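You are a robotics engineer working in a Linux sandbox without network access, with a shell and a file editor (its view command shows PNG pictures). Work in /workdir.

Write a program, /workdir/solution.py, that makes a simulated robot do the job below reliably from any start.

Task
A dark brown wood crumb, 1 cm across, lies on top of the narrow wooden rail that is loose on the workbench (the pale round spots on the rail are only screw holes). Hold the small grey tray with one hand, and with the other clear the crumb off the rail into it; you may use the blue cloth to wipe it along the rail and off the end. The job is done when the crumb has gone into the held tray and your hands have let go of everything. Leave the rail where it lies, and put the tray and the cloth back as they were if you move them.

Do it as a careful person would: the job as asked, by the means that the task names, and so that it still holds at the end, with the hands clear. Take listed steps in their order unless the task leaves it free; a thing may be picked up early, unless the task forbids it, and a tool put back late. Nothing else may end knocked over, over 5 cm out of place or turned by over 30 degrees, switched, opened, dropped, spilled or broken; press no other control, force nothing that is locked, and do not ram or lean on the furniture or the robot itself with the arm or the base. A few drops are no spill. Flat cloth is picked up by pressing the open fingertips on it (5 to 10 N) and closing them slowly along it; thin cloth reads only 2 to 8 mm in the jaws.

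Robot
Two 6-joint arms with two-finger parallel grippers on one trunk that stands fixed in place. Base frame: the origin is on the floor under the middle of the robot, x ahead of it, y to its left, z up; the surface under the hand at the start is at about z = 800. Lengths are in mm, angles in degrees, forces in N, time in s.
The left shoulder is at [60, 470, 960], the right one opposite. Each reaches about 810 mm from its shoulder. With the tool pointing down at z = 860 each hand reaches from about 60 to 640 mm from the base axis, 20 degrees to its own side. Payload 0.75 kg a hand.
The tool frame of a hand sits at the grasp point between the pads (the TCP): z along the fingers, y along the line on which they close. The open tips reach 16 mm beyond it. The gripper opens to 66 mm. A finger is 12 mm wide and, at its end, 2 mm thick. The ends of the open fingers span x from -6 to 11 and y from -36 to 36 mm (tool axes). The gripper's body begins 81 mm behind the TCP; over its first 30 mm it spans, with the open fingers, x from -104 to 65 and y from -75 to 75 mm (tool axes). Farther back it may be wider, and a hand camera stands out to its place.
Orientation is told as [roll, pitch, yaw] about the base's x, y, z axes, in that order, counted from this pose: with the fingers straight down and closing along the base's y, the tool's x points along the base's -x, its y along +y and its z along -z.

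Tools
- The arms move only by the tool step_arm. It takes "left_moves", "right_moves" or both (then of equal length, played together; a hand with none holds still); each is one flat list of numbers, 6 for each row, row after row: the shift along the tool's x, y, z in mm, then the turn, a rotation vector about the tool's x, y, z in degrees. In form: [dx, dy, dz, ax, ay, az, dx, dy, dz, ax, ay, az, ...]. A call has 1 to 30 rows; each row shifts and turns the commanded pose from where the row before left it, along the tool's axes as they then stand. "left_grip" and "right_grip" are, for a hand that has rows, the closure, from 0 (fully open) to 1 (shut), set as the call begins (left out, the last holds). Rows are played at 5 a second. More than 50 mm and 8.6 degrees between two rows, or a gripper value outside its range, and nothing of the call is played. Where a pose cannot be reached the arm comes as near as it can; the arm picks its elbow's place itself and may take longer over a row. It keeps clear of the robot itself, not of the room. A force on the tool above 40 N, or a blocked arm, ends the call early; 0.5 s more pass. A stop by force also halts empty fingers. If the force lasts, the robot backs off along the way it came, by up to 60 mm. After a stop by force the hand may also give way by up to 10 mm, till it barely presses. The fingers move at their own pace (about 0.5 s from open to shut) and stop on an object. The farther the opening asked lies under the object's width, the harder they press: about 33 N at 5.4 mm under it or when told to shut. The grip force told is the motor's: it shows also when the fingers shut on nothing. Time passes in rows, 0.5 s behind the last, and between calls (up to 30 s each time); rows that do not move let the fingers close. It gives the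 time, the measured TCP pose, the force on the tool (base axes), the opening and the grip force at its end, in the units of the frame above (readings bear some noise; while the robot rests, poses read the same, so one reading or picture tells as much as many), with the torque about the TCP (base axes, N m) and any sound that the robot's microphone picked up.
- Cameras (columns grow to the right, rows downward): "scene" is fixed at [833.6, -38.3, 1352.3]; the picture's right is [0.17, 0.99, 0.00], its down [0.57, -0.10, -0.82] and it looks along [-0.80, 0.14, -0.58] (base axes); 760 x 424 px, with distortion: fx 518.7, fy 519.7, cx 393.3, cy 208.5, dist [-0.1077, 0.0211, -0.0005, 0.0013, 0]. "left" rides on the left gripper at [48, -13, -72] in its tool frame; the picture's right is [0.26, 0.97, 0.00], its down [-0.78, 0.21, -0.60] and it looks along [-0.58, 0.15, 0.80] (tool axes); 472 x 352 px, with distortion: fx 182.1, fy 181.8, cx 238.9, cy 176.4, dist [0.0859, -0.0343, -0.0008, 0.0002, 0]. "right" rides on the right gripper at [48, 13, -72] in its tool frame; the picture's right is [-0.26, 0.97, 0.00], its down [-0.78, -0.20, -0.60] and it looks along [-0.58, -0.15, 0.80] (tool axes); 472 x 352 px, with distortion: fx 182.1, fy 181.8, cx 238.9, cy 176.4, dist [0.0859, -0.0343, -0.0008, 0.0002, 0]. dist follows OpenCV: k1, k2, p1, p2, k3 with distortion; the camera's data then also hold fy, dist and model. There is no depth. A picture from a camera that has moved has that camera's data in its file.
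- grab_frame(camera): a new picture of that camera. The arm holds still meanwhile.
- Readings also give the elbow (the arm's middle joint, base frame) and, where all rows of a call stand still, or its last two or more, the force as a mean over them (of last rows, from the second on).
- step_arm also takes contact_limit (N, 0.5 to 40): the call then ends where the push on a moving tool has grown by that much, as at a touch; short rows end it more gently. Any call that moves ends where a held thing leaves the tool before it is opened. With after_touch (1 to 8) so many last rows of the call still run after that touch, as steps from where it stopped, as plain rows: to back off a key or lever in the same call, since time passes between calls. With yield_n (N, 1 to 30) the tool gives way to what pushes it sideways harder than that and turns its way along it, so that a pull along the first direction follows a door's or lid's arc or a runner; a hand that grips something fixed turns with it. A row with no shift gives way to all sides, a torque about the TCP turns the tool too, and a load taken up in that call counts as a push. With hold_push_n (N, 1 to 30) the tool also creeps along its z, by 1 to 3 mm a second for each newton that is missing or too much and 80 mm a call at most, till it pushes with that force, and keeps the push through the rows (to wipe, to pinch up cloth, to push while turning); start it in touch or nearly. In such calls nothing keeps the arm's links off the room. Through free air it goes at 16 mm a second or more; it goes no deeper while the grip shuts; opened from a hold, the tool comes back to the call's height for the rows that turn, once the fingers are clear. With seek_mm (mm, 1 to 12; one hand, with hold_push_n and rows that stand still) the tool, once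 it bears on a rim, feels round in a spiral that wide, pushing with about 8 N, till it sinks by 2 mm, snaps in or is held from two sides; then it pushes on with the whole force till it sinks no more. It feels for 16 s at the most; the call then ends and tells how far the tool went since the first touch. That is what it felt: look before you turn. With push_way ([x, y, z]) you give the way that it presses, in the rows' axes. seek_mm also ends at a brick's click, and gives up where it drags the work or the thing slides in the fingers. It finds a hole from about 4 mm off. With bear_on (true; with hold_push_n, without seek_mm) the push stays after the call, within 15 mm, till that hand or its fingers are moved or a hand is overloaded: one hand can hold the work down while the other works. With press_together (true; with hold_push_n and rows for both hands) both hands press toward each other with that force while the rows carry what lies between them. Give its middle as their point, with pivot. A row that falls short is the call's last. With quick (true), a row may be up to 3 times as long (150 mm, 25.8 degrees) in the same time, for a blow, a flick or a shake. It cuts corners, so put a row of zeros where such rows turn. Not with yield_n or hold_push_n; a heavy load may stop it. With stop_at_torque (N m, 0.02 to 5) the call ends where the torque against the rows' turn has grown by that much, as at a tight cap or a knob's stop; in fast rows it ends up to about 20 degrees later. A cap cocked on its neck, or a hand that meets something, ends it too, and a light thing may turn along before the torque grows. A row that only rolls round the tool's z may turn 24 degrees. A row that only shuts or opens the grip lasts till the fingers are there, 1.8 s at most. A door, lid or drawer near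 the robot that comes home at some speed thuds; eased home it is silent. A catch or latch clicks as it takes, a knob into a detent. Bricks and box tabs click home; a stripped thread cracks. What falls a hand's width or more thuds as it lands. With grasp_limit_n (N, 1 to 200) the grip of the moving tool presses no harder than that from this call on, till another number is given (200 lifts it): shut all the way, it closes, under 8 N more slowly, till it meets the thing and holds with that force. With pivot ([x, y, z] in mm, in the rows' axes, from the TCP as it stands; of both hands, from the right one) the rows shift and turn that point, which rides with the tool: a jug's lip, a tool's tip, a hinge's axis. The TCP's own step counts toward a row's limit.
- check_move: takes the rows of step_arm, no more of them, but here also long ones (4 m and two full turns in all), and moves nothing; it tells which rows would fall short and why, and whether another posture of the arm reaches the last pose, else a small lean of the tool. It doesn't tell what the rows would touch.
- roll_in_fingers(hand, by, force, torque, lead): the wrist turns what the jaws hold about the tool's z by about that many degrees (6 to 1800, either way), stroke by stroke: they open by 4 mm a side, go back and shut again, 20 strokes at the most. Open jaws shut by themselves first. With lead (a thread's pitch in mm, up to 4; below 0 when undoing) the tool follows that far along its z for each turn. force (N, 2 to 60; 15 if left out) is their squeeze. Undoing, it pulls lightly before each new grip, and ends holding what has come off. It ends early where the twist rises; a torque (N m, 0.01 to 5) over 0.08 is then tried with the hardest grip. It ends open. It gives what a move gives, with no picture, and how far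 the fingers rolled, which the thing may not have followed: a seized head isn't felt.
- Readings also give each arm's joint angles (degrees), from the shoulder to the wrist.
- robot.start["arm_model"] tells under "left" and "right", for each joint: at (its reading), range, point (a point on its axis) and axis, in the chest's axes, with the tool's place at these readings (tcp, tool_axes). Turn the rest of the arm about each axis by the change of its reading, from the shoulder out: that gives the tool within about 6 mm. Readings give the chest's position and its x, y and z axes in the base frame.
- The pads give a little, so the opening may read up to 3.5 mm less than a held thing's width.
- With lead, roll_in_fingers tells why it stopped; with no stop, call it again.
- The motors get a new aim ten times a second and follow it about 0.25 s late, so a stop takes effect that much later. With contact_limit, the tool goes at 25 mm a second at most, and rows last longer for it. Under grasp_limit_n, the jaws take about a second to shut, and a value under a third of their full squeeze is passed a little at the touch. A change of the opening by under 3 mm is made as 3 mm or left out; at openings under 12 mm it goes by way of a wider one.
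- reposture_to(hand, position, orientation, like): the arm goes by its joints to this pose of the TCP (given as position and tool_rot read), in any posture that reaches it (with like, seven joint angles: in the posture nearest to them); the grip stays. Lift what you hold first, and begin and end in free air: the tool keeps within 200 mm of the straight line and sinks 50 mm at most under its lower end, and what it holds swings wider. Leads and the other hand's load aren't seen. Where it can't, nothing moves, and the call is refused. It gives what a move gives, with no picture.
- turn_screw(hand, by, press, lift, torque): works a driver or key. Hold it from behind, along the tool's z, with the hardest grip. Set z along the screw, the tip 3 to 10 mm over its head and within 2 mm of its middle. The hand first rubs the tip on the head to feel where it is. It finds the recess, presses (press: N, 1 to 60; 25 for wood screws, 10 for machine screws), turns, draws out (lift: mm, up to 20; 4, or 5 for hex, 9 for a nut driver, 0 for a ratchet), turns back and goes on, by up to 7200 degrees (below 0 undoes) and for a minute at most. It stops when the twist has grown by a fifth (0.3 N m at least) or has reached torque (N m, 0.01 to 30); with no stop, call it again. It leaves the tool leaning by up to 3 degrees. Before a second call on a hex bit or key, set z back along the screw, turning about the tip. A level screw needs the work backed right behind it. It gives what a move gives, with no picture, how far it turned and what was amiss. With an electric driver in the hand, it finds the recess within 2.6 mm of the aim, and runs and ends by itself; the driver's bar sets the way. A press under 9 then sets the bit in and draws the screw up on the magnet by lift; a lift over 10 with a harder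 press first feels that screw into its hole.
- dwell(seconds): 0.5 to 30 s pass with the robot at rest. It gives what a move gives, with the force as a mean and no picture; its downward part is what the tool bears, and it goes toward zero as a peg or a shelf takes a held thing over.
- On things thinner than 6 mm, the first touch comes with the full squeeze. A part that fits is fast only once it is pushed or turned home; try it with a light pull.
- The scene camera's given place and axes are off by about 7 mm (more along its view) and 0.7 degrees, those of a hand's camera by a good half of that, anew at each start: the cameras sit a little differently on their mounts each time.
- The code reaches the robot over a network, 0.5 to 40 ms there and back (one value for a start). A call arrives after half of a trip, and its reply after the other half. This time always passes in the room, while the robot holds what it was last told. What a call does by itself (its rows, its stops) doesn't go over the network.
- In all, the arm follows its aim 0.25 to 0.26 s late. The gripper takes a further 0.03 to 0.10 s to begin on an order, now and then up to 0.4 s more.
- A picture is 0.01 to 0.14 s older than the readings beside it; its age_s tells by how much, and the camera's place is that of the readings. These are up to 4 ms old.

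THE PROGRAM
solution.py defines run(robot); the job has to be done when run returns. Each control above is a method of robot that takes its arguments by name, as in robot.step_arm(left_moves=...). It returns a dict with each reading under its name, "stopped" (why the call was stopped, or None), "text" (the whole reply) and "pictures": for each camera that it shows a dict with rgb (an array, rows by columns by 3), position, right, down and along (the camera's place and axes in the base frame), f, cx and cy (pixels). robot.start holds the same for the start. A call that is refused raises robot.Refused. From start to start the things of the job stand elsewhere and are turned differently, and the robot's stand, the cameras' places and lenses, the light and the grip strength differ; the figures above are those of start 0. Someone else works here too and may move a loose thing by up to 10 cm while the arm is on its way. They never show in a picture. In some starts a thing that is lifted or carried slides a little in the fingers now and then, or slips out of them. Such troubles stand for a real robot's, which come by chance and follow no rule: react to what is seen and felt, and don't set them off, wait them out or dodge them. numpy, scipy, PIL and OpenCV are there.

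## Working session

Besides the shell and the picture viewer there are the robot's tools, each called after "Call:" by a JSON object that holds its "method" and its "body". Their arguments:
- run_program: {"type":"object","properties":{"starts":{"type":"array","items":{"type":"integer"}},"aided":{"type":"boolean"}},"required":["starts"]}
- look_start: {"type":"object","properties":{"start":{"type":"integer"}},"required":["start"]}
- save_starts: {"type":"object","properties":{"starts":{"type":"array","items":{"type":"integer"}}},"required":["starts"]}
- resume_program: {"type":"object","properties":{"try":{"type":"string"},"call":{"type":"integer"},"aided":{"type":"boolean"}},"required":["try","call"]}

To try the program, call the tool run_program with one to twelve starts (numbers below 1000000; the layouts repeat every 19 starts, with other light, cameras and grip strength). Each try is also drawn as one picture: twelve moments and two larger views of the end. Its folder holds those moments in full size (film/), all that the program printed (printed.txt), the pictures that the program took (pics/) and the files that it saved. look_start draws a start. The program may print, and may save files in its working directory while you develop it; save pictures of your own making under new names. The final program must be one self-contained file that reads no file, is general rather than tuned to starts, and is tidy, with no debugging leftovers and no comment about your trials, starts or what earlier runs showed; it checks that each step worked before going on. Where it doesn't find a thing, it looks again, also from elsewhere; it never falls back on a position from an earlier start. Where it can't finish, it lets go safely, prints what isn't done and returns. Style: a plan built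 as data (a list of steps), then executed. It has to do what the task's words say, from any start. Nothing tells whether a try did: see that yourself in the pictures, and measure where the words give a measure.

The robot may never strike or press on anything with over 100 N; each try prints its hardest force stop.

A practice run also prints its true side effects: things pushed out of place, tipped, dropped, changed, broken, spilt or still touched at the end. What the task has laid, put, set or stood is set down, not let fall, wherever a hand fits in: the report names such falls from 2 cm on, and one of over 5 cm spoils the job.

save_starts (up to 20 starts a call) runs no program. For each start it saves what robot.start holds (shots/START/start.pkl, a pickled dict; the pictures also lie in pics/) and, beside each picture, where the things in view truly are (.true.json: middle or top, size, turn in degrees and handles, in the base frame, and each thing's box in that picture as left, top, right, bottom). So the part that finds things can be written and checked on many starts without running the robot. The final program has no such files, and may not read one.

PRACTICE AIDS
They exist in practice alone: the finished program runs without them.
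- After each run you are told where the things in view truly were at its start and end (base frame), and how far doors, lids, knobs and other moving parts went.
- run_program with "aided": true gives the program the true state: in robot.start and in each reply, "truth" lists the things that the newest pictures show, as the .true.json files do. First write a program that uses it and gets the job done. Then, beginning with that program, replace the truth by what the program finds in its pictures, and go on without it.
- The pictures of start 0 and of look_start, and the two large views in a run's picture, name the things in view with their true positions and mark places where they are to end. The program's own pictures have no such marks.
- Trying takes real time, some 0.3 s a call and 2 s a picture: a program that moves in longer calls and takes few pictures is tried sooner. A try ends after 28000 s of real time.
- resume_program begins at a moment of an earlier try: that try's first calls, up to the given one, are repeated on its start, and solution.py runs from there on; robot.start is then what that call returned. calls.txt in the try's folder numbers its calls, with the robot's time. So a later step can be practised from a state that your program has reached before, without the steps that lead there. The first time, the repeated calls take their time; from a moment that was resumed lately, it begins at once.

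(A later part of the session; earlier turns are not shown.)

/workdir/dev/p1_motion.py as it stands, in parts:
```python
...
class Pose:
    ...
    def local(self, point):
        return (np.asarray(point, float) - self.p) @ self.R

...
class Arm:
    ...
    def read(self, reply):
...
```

```bash
cd /workdir; cat dev/p4_job.py
```

```text
# ---------------------------------------------------------------- choosing poses

TRAY_JAWS, SWEEP_JAWS, PINCH_JAWS = 34.0, 26.0, 19.0
TRAY_LIFT, TRAY_PITCH = 18.0, 6.0       # the tray when carried, and when held against the rail
WAITING_GAP = 48.0                      # between the rail's end and the tray, before the two are lined up
BLADE = np.array([3.6, -SWEEP_JAWS / 2, 0.0])   # the middle of the sweeping fingertip's edge, in tool axes
RUN_UP, STROKE, FOLLOW_THROUGH = 13.0, 62.0, 14.0
STAND_FRONT, STAND_TOP = 195.0, 865.0   # the robot's own stand


def room_for_hand(hand, width, rail):
    """The least distance from a hand at this pose to the rail and to the robot's stand."""
    rings = ((-1.2, 8.4, 3.0, 0.0), (-5.0, 13.0, 10.0, -18.0), (-8.5, 18.0, 17.0, -38.0), (-13.0, 31.0, 23.0, -60.0))
    fingers = [[x, side * (width / 2 + y), z] for *xs, y, z in rings for x in xs for side in (-1, 1)]
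    points = hand.at(fingers + [[x, y, -97.0] for x in (-104, 0, 65) for y in (-75, -40, 0, 40, 75)])
    back, across = rail.local(points)
    off_rail = np.column_stack([np.maximum(-back, back - RAIL[0]), np.abs(across) - RAIL[1] / 2, points[:, 2] - rail.end[2]])
    off_stand = points[:, [0, 2]] - [STAND_FRONT, STAND_TOP]
    return min(np.linalg.norm(np.maximum(off, 0), axis=1).min() for off in (off_rail, off_stand))


def tray_grips():
    """The ways to pinch one of the tray's walls, leaning along it, as poses in the tray's axes."""
    for wall in (0, 90, 180, 270):
        out, behind = (TRAY[1] / 2, 26.0) if wall % 180 else (TRAY[0] / 2, 10.0)
        for heading in (wall - 90, wall + 90):
            for lean in (34.0, 27.0):
                yield Pose(way(wall) * (out - 1.5) - way(heading) * behind + UP * (TRAY[2] - 22.0), leaning(heading, lean))


def mouth_of(grip):
    """The middle of the rim that a gripping hand points to, with x leading out over it, in the tray's axes."""
    facing = 90.0 * round(grip.heading / 90.0)
    return Pose(way(facing) * TRAY / 2 + UP * TRAY[2], turn(UP * facing))


def waiting_pose(tray, grip, rail):
    """The lifted tray with its mouth toward the rail's end. It keeps the tilt that it showed on the bench."""
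    mouth = tray @ mouth_of(grip)
    R = mouth.R @ turn(UP * wrap(rail.heading + 180 - mouth.heading))
    return Pose(np.r_[rail.at(-WAITING_GAP, 10.0)[:2], mouth.p[2] + TRAY_LIFT], R) @ mouth_of(grip).inverse()


def choose_grip(arm, tray, home, rail):
    def merit(grip):
        hand = tray @ grip
        turning = abs(wrap(hand.heading - rail.heading - 180))
        if turning > 115:
            return -np.inf
        ease = min(arm.ease(pose) for pose in (hand, backed_off(hand, 130), home @ grip, waiting_pose(tray, grip, rail) @ grip))
        worst = min(ease, 0.6 * min(room_for_hand(pose @ grip, TRAY_JAWS, rail) for pose in (tray, home)), 18.0)
        return worst + (worst > 0) * (abs(grip.p[1]) / 10 + 20 * grip.R[2, 0] - turning / 45)

    grip = max(tray_grips(), key=merit)
    log('grip choice', grip.p, round((tray @ grip).heading), 'lean', round(np.degrees(np.arcsin(grip.R[2, 0]))), 'merit', round(merit(grip), 1))
    if merit(grip) <= 0:
        raise Setback("no wall of the tray can be taken")
    return grip


def backed_off(hand, by):
    return hand.shifted(-hand.R[:, 2] * by)


def way_round(start, goal, rail):
    """Tray poses that lead from `start` to `goal` round the rail's end, turning only well clear of it."""
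    def leaving(pose):
        back, across = rail.local(pose.p)
        short = back + np.hypot(*TRAY[:2]) / 2 + 25.0
        if short < 5:
            return [pose]
        aside = way(rail.heading + 90) * np.sign(across) * 10.0 * (abs(across) > TRAY[1] / 2)
        return [pose, pose.shifted(aside + way(rail.heading) * short)]

    return leaving(start) + leaving(goal)[::-1]


def behind_crumb(crumb, heading):
    """The hand's pose for a stroke: one fingertip behind the crumb, the other ahead and in the air."""
    R = turn(way(heading - 90) * 28.0) @ leaning(heading + 90, 0)
    return Pose(crumb - way(heading) * RUN_UP - UP * CRUMB_HEIGHT / 2 - R @ BLADE, R)


def round_crumb(crumb, R):
    """The hand's pose for a pinch: the crumb between the fingertips, toward their lower corner."""
    pad = np.array([3.6 - 4.5 * R[2, 0], 0.0, -2.0])
    return Pose(np.r_[(crumb - R @ pad)[:2], crumb[2] - CRUMB_HEIGHT / 2], R)


def choose_pinch(arm, crumb, rail):
    """Tool axes for a pinch that keeps the hand off the rail."""
    def merit(choice):
        twist, lean = choice
        hand = round_crumb(crumb, leaning(rail.heading + twist, lean))
        room = room_for_hand(hand, PINCH_JAWS, rail)
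        return min(arm.ease(hand), arm.ease(hand.shifted(UP * 55)), 2 * room, 14.0) - abs(twist + 5) / 30 - abs(lean - 10) / 4

    twist, lean = max(((twist, lean) for twist in (-20, -5, 25, 60, 90) for lean in (-14, -6, 2, 10, 18, 26)), key=merit)
    log('pinch choice', twist, lean, round(merit((twist, lean)), 1))
    return leaning(rail.heading + twist, lean)


# ---------------------------------------------------------------- the job

LEFT_LOOKOUTS = [Pose([410, 270, 1060], leaning(-90, 45)), Pose([340, 140, 1040], leaning(-90, 35)),
                 Pose([480, 200, 1000], leaning(-70, 35)), Pose([400, 380, 1040], leaning(-90, 35))]
RIGHT_LOOKOUTS = [Pose([400, -160, 1020], leaning(90, 42)), Pose([460, -110, 990], leaning(90, 38)),
                  Pose([360, -260, 1000], leaning(90, 42)), Pose([350, -60, 1000], leaning(90, 38))]
CRUMB_LOOKOUTS = [(55, 0, 110), (90, 12, 60), (170, 0, 70), (30, 70, 100), (60, -60, 100), (190, 70, 90), (270, 0, 90)]
TRAY_FACTS = {"tray found", "tray held", "tray brought", "tray at the end"}


class Job:
    """What is known so far, and the steps that add to it. `facts` holds what has been checked to be so."""

    def __init__(self, robot):
        self.robot = robot
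        self.left, self.right = Arm(robot, "left"), Arm(robot, "right")
        self.left_eye, self.right_eye = HandCamera(self.left), HandCamera(self.right)
        self.facts = set()
        self.rail = self.crumb = None           # as the right hand sees them
        self.tray = None                        # as the left hand last saw it on the bench
        self.home = None                        # its pose before it was first taken
        self.in_hand = None                     # its pose in the left hand's axes
        self.specks = []                        # spots on the bench that proved not to be the crumb

    @property
    def held_tray(self):
        return self.left.pose @ self.in_hand

    @property
    def mouth(self):
        return mouth_of(self.in_hand.inverse())

    # -- looking

    def look_at_rail(self):
        """A picture from the right hand. It also brings the rail's place up to date."""
        view = self.right_eye.look()
        rail = find_rail(view)
        if rail and abs(wrap(rail.heading - self.rail.heading)) < 20:
            self.rail = rail if rail.end_seen else Rail(rail.at(rail.local(self.rail.end)[0]), rail.heading, True)
        log('rail', rail and (rail.end, round(rail.heading, 1), rail.end_seen))
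        return view

    def sight_tray(self, view):
        """The held tray as the right hand's picture shows it."""
        levelled = turn(np.degrees(np.cross(self.tray.R[:, 2], UP))) @ self.held_tray.R
        tray = locate_tray(view, Pose(self.held_tray.p, levelled))
        if not tray:
            raise Setback("the right hand does not see the tray")
        return tray

    def mouth_by_rail(self, view):
        """How the held tray's mouth stands to the rail's end: the gap, the offset across it, the twist."""
        mouth = self.sight_tray(view) @ self.mouth
        lift = 0.0 if "tray down" in self.facts else (self.held_tray @ self.mouth).p[2] - (self.tray @ self.mouth).p[2]
        back, across = self.rail.local(view.slide_to(mouth.p, BENCH_Z + TRAY[2] + lift))
        twist = wrap(mouth.heading - self.rail.heading - 180)
        log('MOUTH gap %.1f across %.1f twist %.1f' % (-back + across * np.radians(twist), across, twist))
        return -back + across * np.radians(twist), across, twist

    def spot_crumb(self, view):
        """The middle of the crumb, on the rail or else on the bench, or None."""
        on_rail, on_bench = crumbs_on_rail(view, self.rail), []
        spots = [p for contrast, p in on_rail if contrast > (0.16 if self.rail.local(p)[0] > 12 else 0.28)]
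        if not spots:
            on_bench = crumbs_on_bench(view, self.rail)
            spots = [p for contrast, p in on_bench if contrast > 0.5 and all(apart(p, speck) > 25 for speck in self.specks)]
        log('spots', [(round(c, 2), np.array(self.rail.local(p))) for c, p in on_rail[:3]], [(round(c, 2), p) for c, p in on_bench[:3]])
        return spots[0] if spots else None

    def crumb_inside(self, view, tray):
        spots = crumbs_in_tray(view, tray)
        log('inside', [(round(c, 2), tray.local(p)[:2], round(float(sample(view.blue, view.project(p[None]))[0]), 2)) for c, p in spots[:3]])
        return any(contrast > 0.6 for contrast, _ in spots)

    def check_tray_held(self):
        """Measure how the tray sits in the left hand; it may have slid, or slipped out. Returns the picture."""
        view = self.left_eye.look()
        pose, share = fit_tray(view, view.hand @ self.in_hand, 12.0, (5.0, 4.0))
        log('in hand', round(share, 2), 'width', self.left.width, 'slid', pose.local(view.hand.p) - self.in_hand.inverse().p, turn_of(self.in_hand.R.T @ view.hand.R.T @ pose.R))
        if self.left.width < 0.8:
            self.facts -= TRAY_FACTS
            raise Setback("the tray is not in the hand")
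        if share > 0.45:
            self.in_hand = view.hand.inverse() @ pose
        return view

    def check_crumb_held(self):
        if not 1.5 < self.right.width < 10.0:
            self.facts -= {"crumb found", "crumb fallen", "crumb held"}
            raise Setback("the crumb is not in the fingers")

    # -- moving

    def raise_hand(self, arm, height):
        """Straight up, till the fingertips are so high over the bench."""
        short = BENCH_Z + height - arm.pose.p[2]
        if short > 3:
            arm.move(arm.pose.shifted(UP * short), pace=8.0)

    def look_from(self, back, across, height):
        """Look down from so high over the rail, with the open fingers to either side of it."""
        self.raise_hand(self.right, 75.0)
        if self.right.width < OPEN - 5:
            self.right.grip(OPEN)
        self.right.move(Pose(self.rail.at(back, across, height), leaning(self.rail.heading, 30)))
        return self.look_at_rail()

    def make_room(self):
        """Take the right hand back along the rail, away from the tray."""
        if self.rail.local(self.right.pose.p)[0] < 150:
            self.raise_hand(self.right, 75.0)
            self.right.move(Pose(self.rail.at(180, 0, 90), leaning(self.rail.heading, 25)))

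    def move_tray(self, goal, pace):
        self.left.move(goal @ self.in_hand.inverse(), pace, about=self.in_hand.p)

    def carry_tray(self, goal):
        if "tray down" in self.facts:
            self.facts -= {"tray down", "tray at the end"}
            self.left.move(self.left.pose.shifted(way(self.rail.heading) * 14 + UP * 10), pace=4.0)
        start = Pose(np.r_[self.held_tray.p[:2], goal.p[2]], self.held_tray.R)
        for pose in way_round(start, goal, self.rail):
            self.move_tray(pose, 10.0)
        self.check_tray_held()

    def come_down(self, pose_for):
        """Bring the right hand down to `pose_for(crumb)` in two looks. Returns the lower one's picture."""
        self.right.move(pose_for(self.crumb).shifted(UP * 55), pace=18.0)
        before, self.crumb = self.crumb, self.spot_crumb(self.look_at_rail())
        if self.crumb is None or abs(self.crumb[2] - before[2]) > RAIL[2] / 2:
            self.specks += [before] if "crumb fallen" in self.facts else []
            self.facts -= {"crumb found", "crumb fallen"}
            raise Setback("the crumb is not where it was seen")
        if apart(self.crumb, before) > 30:
            raise Setback("the crumb has moved")
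        self.right.move(pose_for(self.crumb).shifted(UP * 18), pace=10.0)
        view = self.right_eye.look()
        spots = crumbs_near(view, self.crumb, self.rail.heading, 11.0)
        log('near', [(round(c, 2), p - self.crumb) for c, p in spots[:2]])
        if not spots or spots[0][0] < 0.16:
            raise Setback("the crumb has moved")
        self.rail = Rail(self.rail.end + spots[0][1] - self.crumb, self.rail.heading, True)
        self.crumb = spots[0][1]
        self.right.glide(pose_for(self.crumb).p + UP * 14 - self.right.goal.p)
        self.right.touch_down(36.0)
        return view

    # -- the steps

    def find_rail(self):
        for lookout in RIGHT_LOOKOUTS:
            self.right.move(lookout)
            self.rail = find_rail(self.right_eye.look())
            if self.rail and self.rail.end_seen:
                self.look_from(90, 0, 100)
                return self.facts.add("rail found")
        raise Setback("the rail's end is not to be seen")

    def find_tray(self):
        self.make_room()
        self.raise_hand(self.left, 90.0)
        if self.left.width < OPEN - 5:
            self.left.grip(OPEN)
        for lookout in LEFT_LOOKOUTS:
            self.left.move(lookout)
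            tray = search_tray(self.left_eye.look())
            if tray:
                self.left.move(Pose(tray.p + [0, 85, 150], leaning(-90, 32)))
                tray = locate_tray(self.left_eye.look(), tray)
            if tray:
                flipped = self.tray and abs(wrap(tray.heading - self.tray.heading)) > 90
                self.tray = Pose(tray.p, tray.R @ turn(UP * (180 if flipped else 0)))
                return self.facts.add("tray found")
        raise Setback("the tray is not to be seen")

    def take_tray(self):
        grip = choose_grip(self.left, self.tray, self.home or self.tray, self.rail)
        self.facts.discard("tray found")
        for distance, leeway in ((130, 35.0), (55, 15.0), (0, 9.0)):
            self.left.move(backed_off(self.tray @ grip, distance), pace=20.0 if distance else 7.0)
            view = self.left_eye.look()
            tray = locate_tray(view, self.tray) if distance else fit_tray(view, self.tray, 8.0)[0]
            log('take', distance, tray and (tray.at(grip.p) - self.tray.at(grip.p), tray.local(view.hand.p) - grip.p))
            if not tray or apart(tray.at(grip.p), self.tray.at(grip.p)) > leeway or abs(wrap(tray.heading - self.tray.heading)) > leeway:
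                raise Setback("the tray is not where it was seen")
            self.tray = tray
            if self.left.width > TRAY_JAWS + 5:
                self.left.grip(TRAY_JAWS)
        self.home = self.home or self.tray
        self.left.grip(0.0, wait=5)
        self.in_hand = view.hand.inverse() @ self.tray
        self.facts = self.facts - {"tray down"} | {"tray found", "tray held"}
        self.left.move(self.left.pose.shifted(UP * TRAY_LIFT), pace=4.0)
        self.check_tray_held()

    def bring_tray(self):
        self.carry_tray(waiting_pose(self.tray, self.in_hand.inverse(), self.rail))
        self.facts.add("tray brought")

    def find_crumb(self):
        for lookout in CRUMB_LOOKOUTS:
            view = self.look_from(*lookout)
            if "crumb touched" in self.facts and lookout[0] < 60:
                if self.crumb_inside(self.check_tray_held(), self.held_tray) or self.crumb_inside(view, self.sight_tray(view)):
                    return self.facts.add("crumb in tray")
            self.crumb = self.spot_crumb(view)
            if self.crumb is not None and self.crumb[2] > self.rail.end[2]:
                return self.facts.add("crumb found")
            if self.crumb is not None and "tray down" not in self.facts:
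                return self.facts.update({"crumb found", "crumb fallen"})
            if "tray down" in self.facts and (self.crumb is not None or lookout[0] > 100):
                self.facts.discard("tray brought")
                raise Setback("the crumb is neither on the rail nor in the tray")
        self.specks = []
        raise Setback("the crumb is not to be seen")

    def set_tray_to_end(self):
        """The right camera sees both the rail's end and the tray, and so guides the left hand."""
        view = self.look_from(20, -10, 100)
        self.facts.discard("tray brought")
        for _ in range(4):
            gap, across, twist = self.mouth_by_rail(view)
            mouth = self.held_tray @ self.mouth
            level = (self.tray @ self.mouth).R @ turn(UP * wrap(mouth.heading - twist - (self.tray @ self.mouth).heading))
            goal = mouth.p - way(self.rail.heading) * (gap - 13.0) - way(self.rail.heading + 90) * across
            goal = Pose(np.r_[goal[:2], (self.tray @ self.mouth).p[2] + 14.0], level @ turn([0, TRAY_PITCH, 0]))
            if apart(goal.p, mouth.p) < 7 and np.linalg.norm(turn_of(goal.R.T @ mouth.R)) < 3:
                break
            self.move_tray(goal @ self.mouth.inverse(), 6.0)
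            view = self.look_at_rail()
        else:
            raise Setback("the tray does not line up with the rail")
        self.facts.add("tray down")
        self.left.touch_down(40.0)
        for _ in range(4):
            gap = self.mouth_by_rail(self.look_at_rail())[0]
            if gap < 1.5:
                self.check_tray_held()
                return self.facts.update({"tray brought", "tray at the end"})
            self.left.glide(-way(self.rail.heading) * min(gap + 2.0, 25.0))
        raise Setback("the tray does not come up to the rail's end")

    def sweep_crumb(self):
        """One stroke toward the rail's end, and over it if the crumb is near enough."""
        self.raise_hand(self.right, 75.0)
        self.right.grip(SWEEP_JAWS)
        heading = self.rail.heading
        view = self.come_down(lambda crumb: behind_crumb(crumb, heading))
        back, across = self.rail.local(self.crumb)
        blade = self.right.pose.at(BLADE)
        crumb = view.slide_to(self.crumb, blade[2] + 1.2)
        spots = crumbs_near(self.right_eye.look(), crumb, heading, 7.0)
        log('TOUCH', blade, 'crumb-blade', crumb - blade, [(round(c, 2), p - blade) for c, p in spots[:2]], 'back %.1f across %.1f' % (back, across))
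        if spots and spots[0][0] > 0.16:
            crumb = spots[0][1]
        self.check_tray_held()
        length = back + FOLLOW_THROUGH if back < STROKE else min(STROKE, back - 40.0)
        self.facts.add("crumb touched")
        self.right.glide((crumb - way(heading) * 7.0 - blade) * [1, 1, 0])
        self.right.glide(way(heading) * (length + 7.0) - way(heading + 90) * np.clip(across, -0.2 * length, 0.2 * length), pace=16.0)
        log('stroke look', self.right_eye.look() and '')
        self.right.move(self.right.pose.shifted(UP * 25 - way(heading) * 8), pace=6.0)
        self.crumb = self.crumb + way(heading) * (length + 4.0)
        if back < STROKE:
            self.facts.discard("crumb found")
            if self.crumb_inside(self.check_tray_held(), self.held_tray):
                self.facts.add("crumb in tray")

    def pinch_crumb(self):
        self.raise_hand(self.right, 75.0)
        self.right.grip(PINCH_JAWS)
        R = choose_pinch(self.right, self.crumb, self.rail)
        view = self.come_down(lambda crumb: round_crumb(crumb, R))
        crumb = view.slide_to(self.crumb, self.right.pose.p[2] + CRUMB_HEIGHT / 2)
        log('TOUCH', self.right.pose.p, 'miss', (round_crumb(crumb, R).p - self.right.pose.p) @ R)
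        self.right.glide(round_crumb(crumb, R).p - self.right.pose.p)
        self.facts.add("crumb touched")
        log('touch look', self.right_eye.look() and '')
        self.right.grip(0.0, force=5.0, wait=6)
        self.check_crumb_held()
        self.facts.add("crumb held")
        self.right.move(self.right.pose.shifted(UP * (TRAY_LIFT + TRAY[2] + 14)), pace=6.0)

    def set_crumb_in_tray(self):
        R = leaning(self.rail.heading - 15, 32)
        self.right.move(Pose(self.rail.at(-15, 20, TRAY_LIFT + 12), R), pace=10.0)
        self.check_crumb_held()
        mouth = self.sight_tray(self.right_eye.look()) @ self.mouth
        for height in (14.0, -20.0):
            self.right.move(Pose(mouth.at([-32.0, 0.0, height]), R), pace=6.0)
        self.check_tray_held()
        self.right.grip(15.0)
        self.facts -= {"crumb found", "crumb fallen", "crumb held"}
        self.right.move(backed_off(self.right.pose, 60).shifted(UP * 15), pace=8.0)
        if self.crumb_inside(self.check_tray_held(), self.held_tray):
            self.facts.add("crumb in tray")

    def put_tray_back(self):
        self.make_room()
        self.carry_tray(self.home.shifted(UP * TRAY_LIFT))
        self.move_tray(self.home.shifted(UP * 10), 3.0)
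        self.release_tray()
        tray = locate_tray(self.left_eye.look(), self.home)
        if not tray or apart(tray.p, self.home.p) > 15 or abs(wrap(tray.heading - self.home.heading)) > 10:
            self.tray = self.home
            raise Setback("the tray does not stand as it stood")
        self.facts.add("tray back")

    def release_tray(self):
        self.left.touch_down(40.0)
        self.left.grip(TRAY_JAWS)
        self.facts -= TRAY_FACTS
        self.left.move(backed_off(self.left.pose, 55).shifted(UP * 5), pace=8.0)

    def clear_hands(self):
        self.left.move(backed_off(self.left.pose, 60).shifted(UP * 10))
        view = self.left_eye.look()
        if not self.crumb_inside(view, locate_tray(view, self.home) or self.home):
            print("The crumb does not show in the tray from here.")
        for arm in (self.right, self.left):
            self.raise_hand(arm, 170.0)
            arm.grip(OPEN)
        self.facts.add("hands clear")

    def take_stock(self):
        """After a setback: find out what the hands still hold."""
        reply = self.robot.dwell(seconds=0.5)
        self.left.read(reply)
        self.right.read(reply)
        for fact, check in (("crumb held", self.check_crumb_held), ("tray held", self.check_tray_held)):
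            try:
                if fact in self.facts:
                    check()
            except Setback as setback:
                print("Setback:", setback)

    def let_go(self):
        """Give up safely: set down what is held, and lift the hands."""
        def set_crumb_down():
            self.right.move(Pose(self.rail.at(60, 0, 20), leaning(self.rail.heading - 5, 14)), pace=8.0)
            self.right.touch_down(36.0)
            self.right.grip(PINCH_JAWS)

        for fact, action in (("crumb held", set_crumb_down), ("tray held", self.put_tray_back), ("tray held", self.release_tray)):
            try:
                if fact in self.facts:
                    action()
            except (Setback, self.robot.Refused) as setback:
                print("Setback:", setback)
        for arm in (self.right, self.left):
            try:
                self.raise_hand(arm, 170.0)
            except (Setback, self.robot.Refused) as setback:
                print("Setback:", setback)


# A step is due as long as none of the facts under `unless` holds. The first step that is due is done
# next, so after a setback the plan goes on from wherever the checks have put it.
Step = namedtuple("Step", "name action unless tries")
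PLAN = [
    Step("find the rail", Job.find_rail, {"rail found"}, 2),
    Step("find the tray", Job.find_tray, {"tray found", "tray back"}, 10),
    Step("take hold of the tray", Job.take_tray, {"tray held", "tray back"}, 10),
    Step("bring the tray to the rail", Job.bring_tray, {"tray brought", "crumb in tray"}, 10),
    Step("find the crumb", Job.find_crumb, {"crumb found", "crumb in tray"}, 12),
    Step("hold the tray against the rail's end", Job.set_tray_to_end, {"tray at the end", "crumb fallen", "crumb in tray"}, 8),
    Step("sweep the crumb into the tray", Job.sweep_crumb, {"crumb fallen", "crumb in tray"}, 15),
    Step("pick up the fallen crumb", Job.pinch_crumb, {"crumb held", "crumb in tray"}, 10),
    Step("set the fallen crumb in the tray", Job.set_crumb_in_tray, {"crumb in tray"}, 6),
    Step("put the tray back", Job.put_tray_back, {"tray back"}, 6),
    Step("clear the hands", Job.clear_hands, {"hands clear"}, 3),
]


def run(robot):
    job, tried = Job(robot), Counter()
    while True:
        due = [step for step in PLAN if not step.unless & job.facts]
        if not due:
            print("Done: the crumb is in the tray, and the tray is back in its place.")
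            return
        step = due[0]
        tried[step.name] += 1
        if tried[step.name] > step.tries:
            job.let_go()
            print("Not done:", "; ".join(step.name for step in due))
            return
        log('STEP', step.name)
        try:
            step.action(job)
        except (Setback, robot.Refused) as setback:
            log('SETBACK', setback)
            print("Setback (%s): %s" % (step.name, setback))
            job.take_stock()
```

```bash
cd /workdir; python3 - <<'E'
import re
s=open('dev/p4_job.py').read()
old='''        spots = [p for contrast, p in on_rail if contrast > (0.16 if self.rail.local(p)[0] > 12 else 0.28)]
'''
new='''        spots = [p for contrast, p in on_rail if contrast > (0.16 if self.rail.local(p)[0] > 12 else 0.28)]
        spots.sort(key=lambda p: self.rail.local(p)[0] < 8)
'''
assert old in s
open('dev/p4_job.py','w').write(s.replace(old,new))
E
./build.sh; cat dev/env.py dev/lg.sh dev/sw.py dev/crop.py
```

```text
1109 solution.py
import sys, glob, json, os
for f in ('p0_debug','p1_motion','p2_camera','p3_vision','p4_job'): exec(open(f'/workdir/dev/{f}.py').read())
def start_view(s, side):
    d=pickle.load(open(f'/workdir/shots/{s}/start.pkl','rb'))
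    v=View(d['pictures'][side])
    if side=='scene': return v,None,None
    R=Rotation.from_euler('xyz',d[side+'_tool_rot'],degrees=True).as_matrix()@np.diag([-1.,1,-1])
    return v,np.array(d[side+'_position'])+R@TIP,R
def truth(s):
    T={}
    for c in ['scene','left','right']:
        for t in json.load(open(f'/workdir/shots/{s}/pics/000_{c}.true.json'))['things']: T[t['name']]=t
    return T
def tile(ims,cols,path='/tmp/a.png'):
    h=max(i.shape[0] for i in ims); w=max(i.shape[1] for i in ims)
    W=np.zeros((h*((len(ims)+cols-1)//cols),w*cols,3),np.uint8)
    for k,i in enumerate(ims):
        if i.ndim==2: i=np.dstack([i]*3)
        W[h*(k//cols):h*(k//cols)+i.shape[0],w*(k%cols):w*(k%cols)+i.shape[1]]=np.clip(i,0,255)
    cv2.imwrite(path,W[...,::-1])

def log(*a): LOG.append(a)
LOG=[]
def keep(*a): pass
class Fake:
    def __init__(s,start): s.start=start; s.q=[]
    def grab_frame(s,camera): return {'pictures':{camera:s.q.pop()}}
def rig(s):
    rb=Fake(pickle.load(open(f'/workdir/shots/{s}/start.pkl','rb')))
    return {h:HandCamera(Arm(rb,h)) for h in('left','right')}
def feed(cam,d):
    cam.arm.robot.q.append(d['pic']); cam.arm.width=d['width']; return cam.look()
def show(v,pts=(),sc=1,crop=None,mask=True):
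    im=cv2.resize(np.clip(v.rgb*1.3,0,255),None,fx=sc,fy=sc,interpolation=cv2.INTER_CUBIC).clip(0,255).astype(np.uint8)
    if mask: cv2.drawContours(im,cv2.findContours(cv2.resize(v.free,None,fx=sc,fy=sc,interpolation=0),cv2.RETR_LIST,cv2.CHAIN_APPROX_NONE)[0],-1,(0,255,255),1)
    for P,col,r in pts:
        for u in v.project(np.atleast_2d(P)):
            cv2.circle(im,tuple(np.round(((u+.5)*sc-.5)*16).astype(int).tolist()),max(r*16,8),col,1,cv2.LINE_AA,4)
    if crop: im=im[int(crop[1]*sc):int(crop[3]*sc),int(crop[0]*sc):int(crop[2]*sc)]
    return im
#!/bin/bash
# lg.sh RUN pattern  -> compact log of all starts of a run
for d in /workdir/runs/$1_start*; do echo "== ${d##*/}"; grep -E "$2" $d/log.txt | sed 's/[()]//g; s/  */ /g; s/\[ /[/g' | cut -c1-${3:-150}; done
import re,glob,sys,pickle
for f in sorted(glob.glob(f'/workdir/runs/{sys.argv[1]}_*/log.txt')):
    print('==',f.split('/')[-2]); seq=[]
    for l in open(f):
        l=l.strip()
        if l.startswith('glide'):
            m=re.findall(r'\[([^\]]*)\]',l); g=[float(x) for x in m[0].split()]; e=[float(x) for x in m[1].split()]
            seq.append((g,e)); continue
        if seq:
            if len(seq)>2: print('   z',' '.join('%.0f:%.1f'%(g[2]-800,e[2]) for g,e in seq))
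            else: print('   glide',[e for g,e in seq])
            seq=[]
        if l.startswith('LOOK'):
            n=int(l.split()[1]); d=pickle.load(open(f.replace('log.txt','v%03d_%s.pkl'%(n,l.split()[2])),'rb'))
            T={t['name']:t for t in d['truth'] or []}
            print(n,*['%s %s %d/%d'%(k[-4:],[int(v) for v in T[k]['centre']],T[k]['yaw'],T[k]['tilt']) for k in ('bung chip','aft toe rail') if k in T])
        elif re.match('TOUCH|spots|SETB|STOP',l): print('  ',re.sub(r'[()]','',re.sub(' +',' ',l))[:130])
# crop.py out cols scale x0 y0 x1 y1 gain files...
import sys,pickle,cv2,numpy as np
out,cols,sc=sys.argv[1],int(sys.argv[2]),float(sys.argv[3]); x0,y0,x1,y1=map(int,sys.argv[4:8]); g=float(sys.argv[8])
ims=[]
for f in sys.argv[9:]:
    im=pickle.load(open(f,'rb'))['pic']['rgb'][y0:y1,x0:x1]
    im=cv2.resize(np.clip(im*g,0,255).astype(np.uint8),None,fx=sc,fy=sc,interpolation=cv2.INTER_CUBIC)
    cv2.putText(im,f.split('start')[-1][:-4],(3,12),0,0.4,(255,255,0),1); ims.append(im)
while len(ims)%cols: ims.append(ims[0]*0)
cv2.imwrite(out,np.vstack([np.hstack(ims[i:i+cols]) for i in range(0,len(ims),cols)])[...,::-1])
```

Call:
{"method": "run_program", "body": {"starts": [10,5,8,6], "aided": true}}

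```text
start 10: the program ran to its end; ended at 96 s after 92 calls; force stops 0; side effects: none; picture: runs/013_start10/film.png
truly, at the start (base frame, mm): screw tray middle [504.0, 97.0, 816.0], turned 3.0 degrees; aft toe rail middle [470.0, -300.0, 819.0], turned 90.0 degrees; microfibre cloth middle [499.0, 401.0, 803.0], its own corners [[686.0, 256.0, 804.0], [643.0, 577.0, 803.0], [323.0, 540.0, 804.0], [365.0, 220.0, 803.0]], 100% lying open
truly, at the end (base frame, mm): screw tray middle [509.0, 94.0, 816.0], turned 3.0 degrees; bung chip middle [486.0, 70.0, 807.0], turned -176.0 degrees; aft toe rail middle [470.0, -299.0, 819.0], turned 90.0 degrees; spare pack release button middle [523.0, -390.0, 825.0], slid to -0.0 (shut 0.0, open 4.0); flat pry bar middle [675.0, -131.0, 812.0], turned 90.0 degrees; microfibre cloth middle [499.0, 401.0, 803.0], its own corners [[686.0, 256.0, 804.0], [643.0, 577.0, 803.0], [323.0, 540.0, 804.0], [365.0, 220.0, 803.0]], 100% lying open; battery pack middle [580.0, -390.0, 822.0], turned 180.0 degrees; toe rail screw middle [738.0, 62.0, 807.0], turned 90.0 degrees; toe rail screw middle [738.0, 293.0, 807.0], turned 90.0 degrees; forward toe rail middle [738.0, -352.0, 819.0], turned 90.0 degrees; long screwdriver middle [795.0, 19.0, 813.0], turned -92.0 degrees; battery charger middle [610.0, -535.0, 824.0], turned 90.0 degrees; sanding block middle [805.0, 310.0, 815.0], turned 92.0 degrees
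truly, parts that move: spare pack release button slides from 0 (shut) to 4 (open) mm: -0 at the start, -0 to -0 on the way, -0 at the end
Done: the crumb is in the tray, and the tray is back in its place.

start 5: the program ran to its end; ended at 118 s after 104 calls; force stops 0; side effects: none; picture: runs/013_start5/film.png
truly, at the start (base frame, mm): screw tray middle [312.0, 17.0, 816.0], turned 24.0 degrees; bung chip middle [420.0, -30.0, 840.0], turned 90.0 degrees; aft toe rail middle [420.0, -300.0, 819.0], turned 90.0 degrees; microfibre cloth middle [449.0, 401.0, 803.0], its own corners [[636.0, 256.0, 804.0], [593.0, 577.0, 803.0], [273.0, 540.0, 804.0], [315.0, 220.0, 803.0]], 100% lying open; flat pry bar middle [625.0, -131.0, 812.0], turned 90.0 degrees; battery pack middle [530.0, -390.0, 822.0], turned 180.0 degrees; toe rail screw middle [688.0, 293.0, 807.0], turned 90.0 degrees; long screwdriver middle [745.0, 19.0, 813.0], turned -92.0 degrees
truly, at the end (base frame, mm): screw tray middle [312.0, 14.0, 816.0], turned 24.0 degrees; bung chip middle [260.0, 3.0, 806.0], turned -166.0 degrees; aft toe rail middle [420.0, -302.0, 819.0], turned 90.0 degrees; flat pry bar middle [625.0, -131.0, 812.0], turned 90.0 degrees; spare pack release button middle [473.0, -390.0, 825.0], slid to -0.0 (shut 0.0, open 4.0); battery pack middle [530.0, -390.0, 822.0], turned 180.0 degrees; forward toe rail middle [688.0, -352.0, 819.0], turned 90.0 degrees; toe rail screw middle [688.0, 62.0, 807.0], turned 90.0 degrees; microfibre cloth middle [449.0, 401.0, 803.0], its own corners [[636.0, 256.0, 804.0], [593.0, 577.0, 803.0], [273.0, 540.0, 804.0], [315.0, 220.0, 803.0]], 100% lying open; long screwdriver middle [745.0, 19.0, 813.0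], turned -92.0 degrees; toe rail screw middle [688.0, 293.0, 807.0], turned 90.0 degrees; battery charger middle [560.0, -535.0, 824.0], turned 90.0 degrees; rubber mallet middle [795.0, -390.0, 825.0], turned 93.0 degrees
truly, parts that move: spare pack release button slides from 0 (shut) to 4 (open) mm: -0 at the start, -0 to -0 on the way, -0 at the end
Done: the crumb is in the tray, and the tray is back in its place.

start 8: the program ran to its end; ended at 119 s after 127 calls; force stops 0; side effects: none; picture: runs/013_start8/film.png
truly, at the start (base frame, mm): screw tray middle [430.0, 104.0, 816.0], turned -93.0 degrees; bung chip middle [420.0, -30.0, 840.0], turned 90.0 degrees; aft toe rail middle [420.0, -300.0, 819.0], turned 90.0 degrees; microfibre cloth middle [449.0, 401.0, 803.0], its own corners [[636.0, 256.0, 804.0], [593.0, 577.0, 803.0], [273.0, 540.0, 804.0], [315.0, 220.0, 803.0]], 100% lying open; flat pry bar middle [625.0, -131.0, 812.0], turned 90.0 degrees
truly, at the end (base frame, mm): screw tray middle [435.0, 96.0, 816.0], turned -93.0 degrees; bung chip middle [406.0, 39.0, 806.0], turned 88.0 degrees; aft toe rail middle [420.0, -302.0, 819.0], turned 90.0 degrees; microfibre cloth middle [449.0, 401.0, 803.0], its own corners [[636.0, 256.0, 804.0], [593.0, 577.0, 803.0], [273.0, 540.0, 804.0], [315.0, 220.0, 803.0]], 100% lying open; flat pry bar middle [625.0, -131.0, 812.0], turned 90.0 degrees; spare pack release button middle [473.0, -390.0, 825.0], slid to -0.0 (shut 0.0, open 4.0); battery pack middle [530.0, -390.0, 822.0], turned 180.0 degrees; toe rail screw middle [688.0, 293.0, 807.0], turned 90.0 degrees; forward toe rail middle [688.0, -352.0, 819.0], turned 90.0 degrees; sanding block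 middle [755.0, 310.0, 815.0], turned 92.0 degrees; battery charger middle [560.0, -535.0, 824.0], turned 90.0 degrees
truly, parts that move: spare pack release button slides from 0 (shut) to 4 (open) mm: -0 at the start, -0 to -0 on the way, -0 at the end
Setback (sweep the crumb into the tray): the crumb has moved
Setback (sweep the crumb into the tray): the crumb has moved
Done: the crumb is in the tray, and the tray is back in its place.

start 6: the program ran to its end; ended at 106 s after 97 calls; force stops 0; side effects: none; picture: runs/013_start6/film.png
truly, at the start (base frame, mm): screw tray middle [567.0, 106.0, 816.0], turned -83.0 degrees; bung chip middle [470.0, -30.0, 840.0], turned 90.0 degrees; aft toe rail middle [470.0, -300.0, 819.0], turned 90.0 degrees; microfibre cloth middle [499.0, 401.0, 803.0], its own corners [[686.0, 256.0, 804.0], [643.0, 577.0, 803.0], [323.0, 540.0, 804.0], [365.0, 220.0, 803.0]], 100% lying open; flat pry bar middle [675.0, -131.0, 812.0], turned 90.0 degrees; spare pack release button middle [523.0, -390.0, 825.0], slid to -0.0 (shut 0.0, open 4.0); battery pack middle [580.0, -390.0, 822.0], turned 180.0 degrees
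truly, at the end (base frame, mm): screw tray middle [570.0, 105.0, 816.0], turned -83.0 degrees; bung chip middle [556.0, 102.0, 806.0], turned 105.0 degrees; aft toe rail middle [470.0, -302.0, 819.0], turned 90.0 degrees; flat pry bar middle [675.0, -131.0, 812.0], turned 90.0 degrees; spare pack release button middle [523.0, -390.0, 825.0], slid to -0.0 (shut 0.0, open 4.0); microfibre cloth middle [499.0, 401.0, 803.0], its own corners [[686.0, 256.0, 804.0], [643.0, 577.0, 803.0], [323.0, 540.0, 804.0], [365.0, 220.0, 803.0]], 100% lying open; battery pack middle [580.0, -390.0, 822.0], turned 180.0 degrees; forward toe rail middle [738.0, -352.0, 819.0], turned 90.0 degrees; battery charger middle [610.0, -535.0, 824.0], turned 90.0 degrees; rubber mallet middle [845.0, -390.0, 825.0], turned 93.0 degrees
truly, parts that move: spare pack release button slides from 0 (shut) to 4 (open) mm: -0 at the start, -0 to -0 on the way, -0 at the end
Done: the crumb is in the tray, and the tray is back in its place.
```

View /workdir/runs/013_start10/film.png

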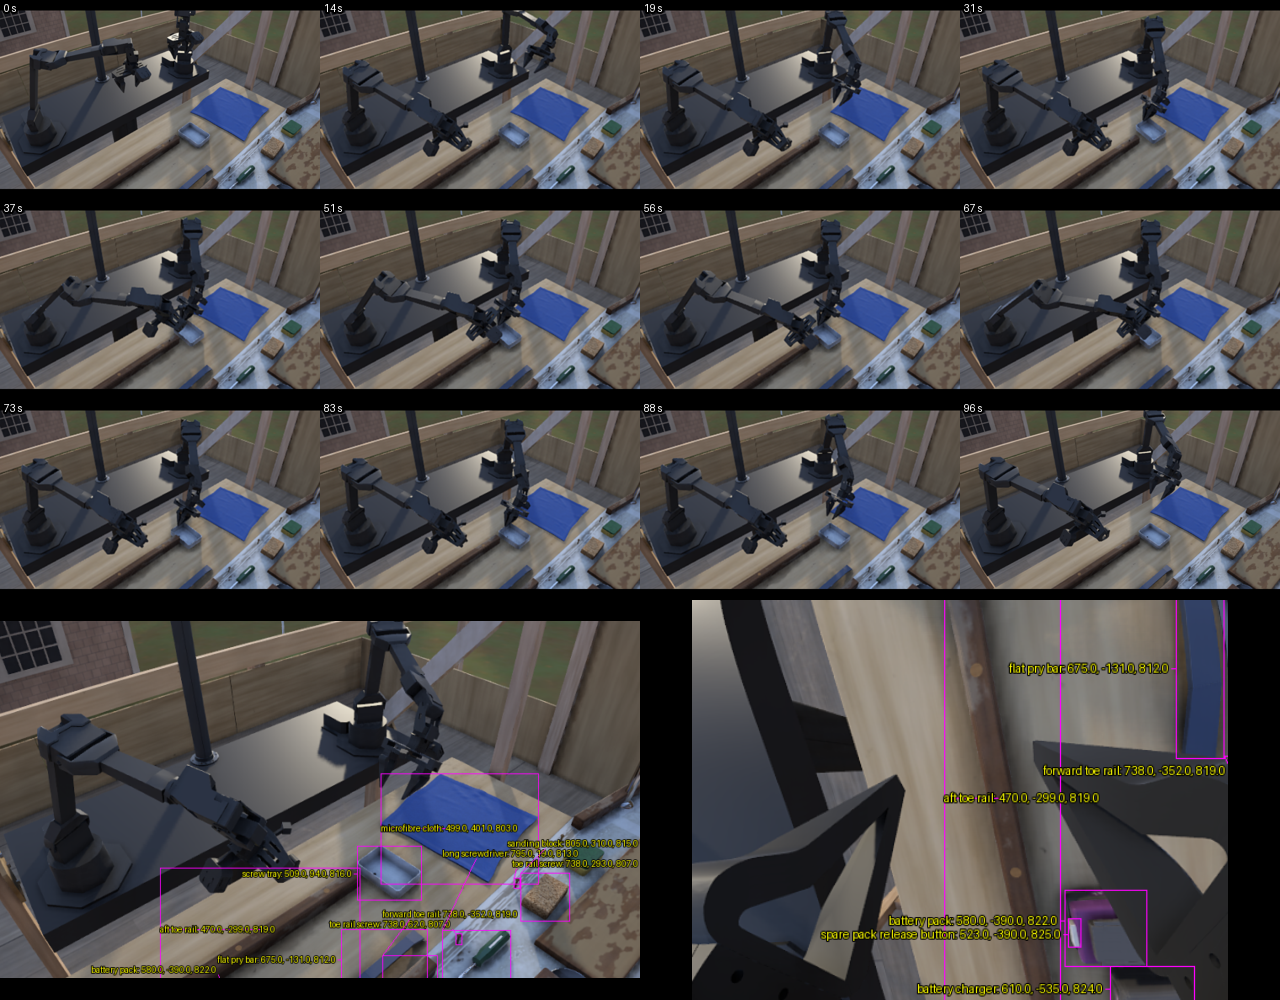

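```bash
cd /workdir; cp -r dev dev_013; dev/lg.sh 013 'STEP|SETB|STOP|MOUTH|TOUCH|inside|grip choice|near|in hand|spots' 170
```

```text
== 013_start10
STEP find the rail
STEP find the tray
STEP take hold of the tray
grip choice [-63.5 10. 10. ] -85 lean 34 merit 30.0
in hand 0.0 width 1.9 slid [-0. 0. 0.] [0. 0. 0.]
STEP bring the tray to the rail
in hand 0.0 width 1.9 slid [0. 0. 0.] [0. 0. 0.]
STEP find the crumb
spots [0.16, [48.8, 2.8], 0.11, [126. , -9.9], 0.09, [23.2, -9.1]] []
STEP hold the tray against the rail's end
MOUTH gap 34.0 across 5.1 twist -0.3
MOUTH gap 15.0 across -3.0 twist 0.6
MOUTH gap 10.9 across -4.3 twist -0.0
MOUTH gap 4.5 across -4.9 twist 0.2
MOUTH gap 0.8 across -3.9 twist -0.0
in hand 0.0 width 1.9 slid [0. 0. 0.] [0. 0. 0.]
STEP sweep the crumb into the tray
spots [0.35, [45.4, -1.3], 0.08, [78.9, 6.2], 0.06, [88.7, -6.9]] []
near [0.45, [-4.7, -0.1, 0. ]]
TOUCH [461. -38.9 832.7] crumb-blade [3.1 13.1 1.2] [0.65, [0.9, 13.3, 1.2]] back 45.4 across -1.3
in hand 0.0 width 1.9 slid [0. 0. -0.] [0. 0. 0.]
in hand 0.0 width 1.9 slid [0. -0. 0.] [0. 0. 0.]
inside [1.27, [-23.8, -22.5], 0.15, 0.39, [-56.1, -39.5], 0.59, 0.25, [-58.2, -13.2], 0.62]
STEP put the tray back
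in hand 0.0 width 1.9 slid [0. 0. 0.] [0. 0. 0.]
STEP clear the hands
inside [1.18, [-22.6, -22.9], 0.19, 0.26, [-57.5, -40.7], 0.61, 0.22, [-57.6, 30.4], 0.61]
== 013_start5
STEP find the rail
STEP find the tray
STEP take hold of the tray
grip choice [26. 43.5 10. ] -161 lean 34 merit 31.9
in hand 1.0 width 2.0 slid [-2. -0.4 0.9] [0.4 0.3 -0.2]
STEP bring the tray to the rail
in hand 1.0 width 2.0 slid [0.8 -0.6 -0.5] [0. -0.7 0.3]
STEP find the crumb
spots [0.26, [50.6, 1.8], 0.08, [85.6, 10.2], 0.07, [257.7, 7.8]] []
STEP hold the tray against the rail's end
MOUTH gap 49.2 across 4.9 twist 6.8
MOUTH gap 12.8 across 2.9 twist 0.1
MOUTH gap 4.4 across -3.9 twist 0.6
MOUTH gap 3.3 across -4.8 twist 0.4
MOUTH gap 0.3 across -4.5 twist 0.2
in hand 1.0 width 2.0 slid [1.3 -0.2 0. ] [-0.7 5.2 0.6]
STEP sweep the crumb into the tray
spots [0.43, [48.2, -2.8], 0.08, [92.9, -11.1], 0.07, [84.1, 5.6]] []
near [0.6, [1.9, -0.4, 0. ]]
TOUCH [422.3 -52.1 838.7] crumb-blade [-1.7 11.9 1.2] [0.76, [-0.4, 12. , 1.2]] back 48.2 across -2.8
in hand 1.0 width 2.0 slid [-0.4 0.2 0.2] [0.1 0.4 0.2]
in hand 1.0 width 2.0 slid [0.1 -0. -0. ] [-0. -0. 0.2]
inside [0.24, [57.7, -40.3], 0.55, 0.22, [13.2, 40.3], 0.53, 0.15, [59.2, -31.1], 0.55]
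STEP find the crumb
in hand 1.0 width 2.0 slid [0. -0. -0.] [0. 0. -0.]
inside [0.25, [57.7, -40.1], 0.53, 0.22, [13.2, 40.3], 0.54, 0.15, [58.9, -32. ], 0.54]
inside [0.66, [-51.4, 12.5], 0.55, 0.3, [-62.7, -2.2], -0.05, 0.29, [-61.9, 19. ], -0.08]
STEP put the tray back
in hand 1.0 width 2.0 slid [-1.2 0.7 0.9] [0.3 0.4 -1.3]
STEP clear the hands
inside [0.82, [-51.4, 11.1], 0.29, 0.31, [-59.3, 38.3], 0.51, 0.28, [-56.3, -37.9], 0.57]
== 013_start6
STEP find the rail
STEP find the tray
STEP take hold of the tray
grip choice [26. 43.5 10. ] -82 lean 34 merit 33.4
in hand 0.83 width 1.9 slid [-0.7 -0.1 -0.4] [-0. -0.2 0.1]
STEP bring the tray to the rail
in hand 0.83 width 1.9 slid [0.1 -0.2 0.1] [-0.2 0.2 0.2]
STEP find the crumb
spots [0.21, [52.9, 1.3], 0.08, [133.4, -11.7], 0.08, [90. , 10.2]] []
STEP hold the tray against the rail's end
MOUTH gap 61.5 across 15.0 twist 0.9
MOUTH gap 7.3 across -2.1 twist -1.4
MOUTH gap 3.5 across -6.8 twist -1.0
MOUTH gap 2.4 across -6.9 twist -1.3
MOUTH gap 1.3 across -6.9 twist -0.8
in hand 0.71 width 1.9 slid [1.2 0.4 -1.4] [-0.6 0.6 -0.6]
STEP sweep the crumb into the tray
spots [0.34, [52.8, -1. ], 0.09, [90.9, 7.2], 0.07, [100.1, -6.8]] []
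near [0.55, [1.1, -3.3, 0. ]]
TOUCH [476.6 -42.5 845. ] crumb-blade [-4.2 11.1 1.2] [0.51, [-3.9, 9.8, 1.2]] back 52.8 across -1.0
in hand 0.71 width 1.9 slid [-0.1 -0.1 0. ] [0.1 0.7 0.5]
in hand 0.71 width 1.9 slid [-0.3 -0.1 0.6] [0.2 1.6 0.3]
inside [1.19, [-2.6, 13.2], 0.09, 0.18, [57.8, -39.4], 0.5, 0.15, [-28. , -41.8], 0.53]
STEP put the tray back
in hand 0.71 width 1.9 slid [0.1 0.1 0.9] [0.1 1.7 -0.3]
STEP clear the hands
inside [1.08, [-1.7, 14.2], 0.39, 0.34, [-61.2, 38. ], 0.61, 0.31, [56. , -39.2], 0.66]
== 013_start8
STEP find the rail
STEP find the tray
STEP take hold of the tray
grip choice [26. 43.5 10. ] -86 lean 34 merit 33.4
in hand 1.0 width 2.0 slid [-7.2 -4.8 -0.7] [-0.4 -0.2 -0.5]
STEP bring the tray to the rail
in hand 1.0 width 2.0 slid [0.3 -0.1 -0.1] [-0.1 -0.2 0. ]
STEP find the crumb
spots [0.29, [52.2, 2.9], 0.11, [155.7, -10.6], 0.08, [123.2, -10.4]] []
STEP hold the tray against the rail's end
MOUTH gap 53.2 across 28.7 twist -7.6
MOUTH gap 14.6 across -4.4 twist 0.7
MOUTH gap 9.2 across -7.2 twist 0.5
MOUTH gap 3.5 across -7.7 twist 1.0
MOUTH gap 1.3 across -8.4 twist 0.9
in hand 1.0 width 2.0 slid [0.2 -0. 0.1] [-0.1 0.8 0.1]
STEP sweep the crumb into the tray
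spots [0.39, [52.2, -0.9], 0.08, [88.3, 7.3], 0.06, [97.8, -6.8]] []
near [0.15, [8.8, -5.4, 0. ]]
SETBACK the crumb has moved
in hand 1.0 width 2.0 slid [-0. -0. -0.] [-0. 0.3 0.2]
STEP sweep the crumb into the tray
spots [0.42, [88.2, -5.8], 0.06, [14.9, -14.4], 0.05, [4.1, -6.1]] []
SETBACK the crumb has moved
in hand 1.0 width 2.0 slid [-0.1 0. 0. ] [0. 0. -0.]
STEP sweep the crumb into the tray
spots [0.41, [88. , -4.7], 0.06, [20.7, -14.4], 0.06, [201.9, 6.5]] []
near [0.57, [-0.7, -2.1, -0. ]]
TOUCH [428.7 -76.3 841.3] crumb-blade [-1.9 11. 1.2] [0.84, [-1.3, 9.3, 1.2]] back 88.0 across -4.7
in hand 1.0 width 2.0 slid [-0.1 0.1 0.1] [-0. 0.2 -0.1]
STEP sweep the crumb into the tray
spots [0.55, [44.3, 8.2], 0.09, [88.1, 7.4], 0.07, [97.8, -6.2]] []
near [0.58, [-1.2, -1.6, 0. ]]
TOUCH [414.7 -32.8 841.5] crumb-blade [-1.4 11. 1.2] [0.65, [-1.2, 9.4, 1.2]] back 44.3 across 8.2
in hand 1.0 width 2.0 slid [0.2 -0. -0. ] [-0. 0.3 0.1]
in hand 1.0 width 2.0 slid [-0.2 0. 0. ] [0. 0.2 -0. ]
inside [1.15, [-58., 26.], 0.2, 0.21, [6.4, 40. ], 0.56, 0.21, [-59.3, 37.5], 0.62]
STEP put the tray back
in hand 1.0 width 2.0 slid [0.1 -0.1 0. ] [-0. 0.1 -0.2]
STEP clear the hands
inside [1.13, [-61.3, 27.2], 0.31, 0.32, [-54.6, -38.1], 0.52, 0.24, [55.1, 37. ], 0.58]
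```

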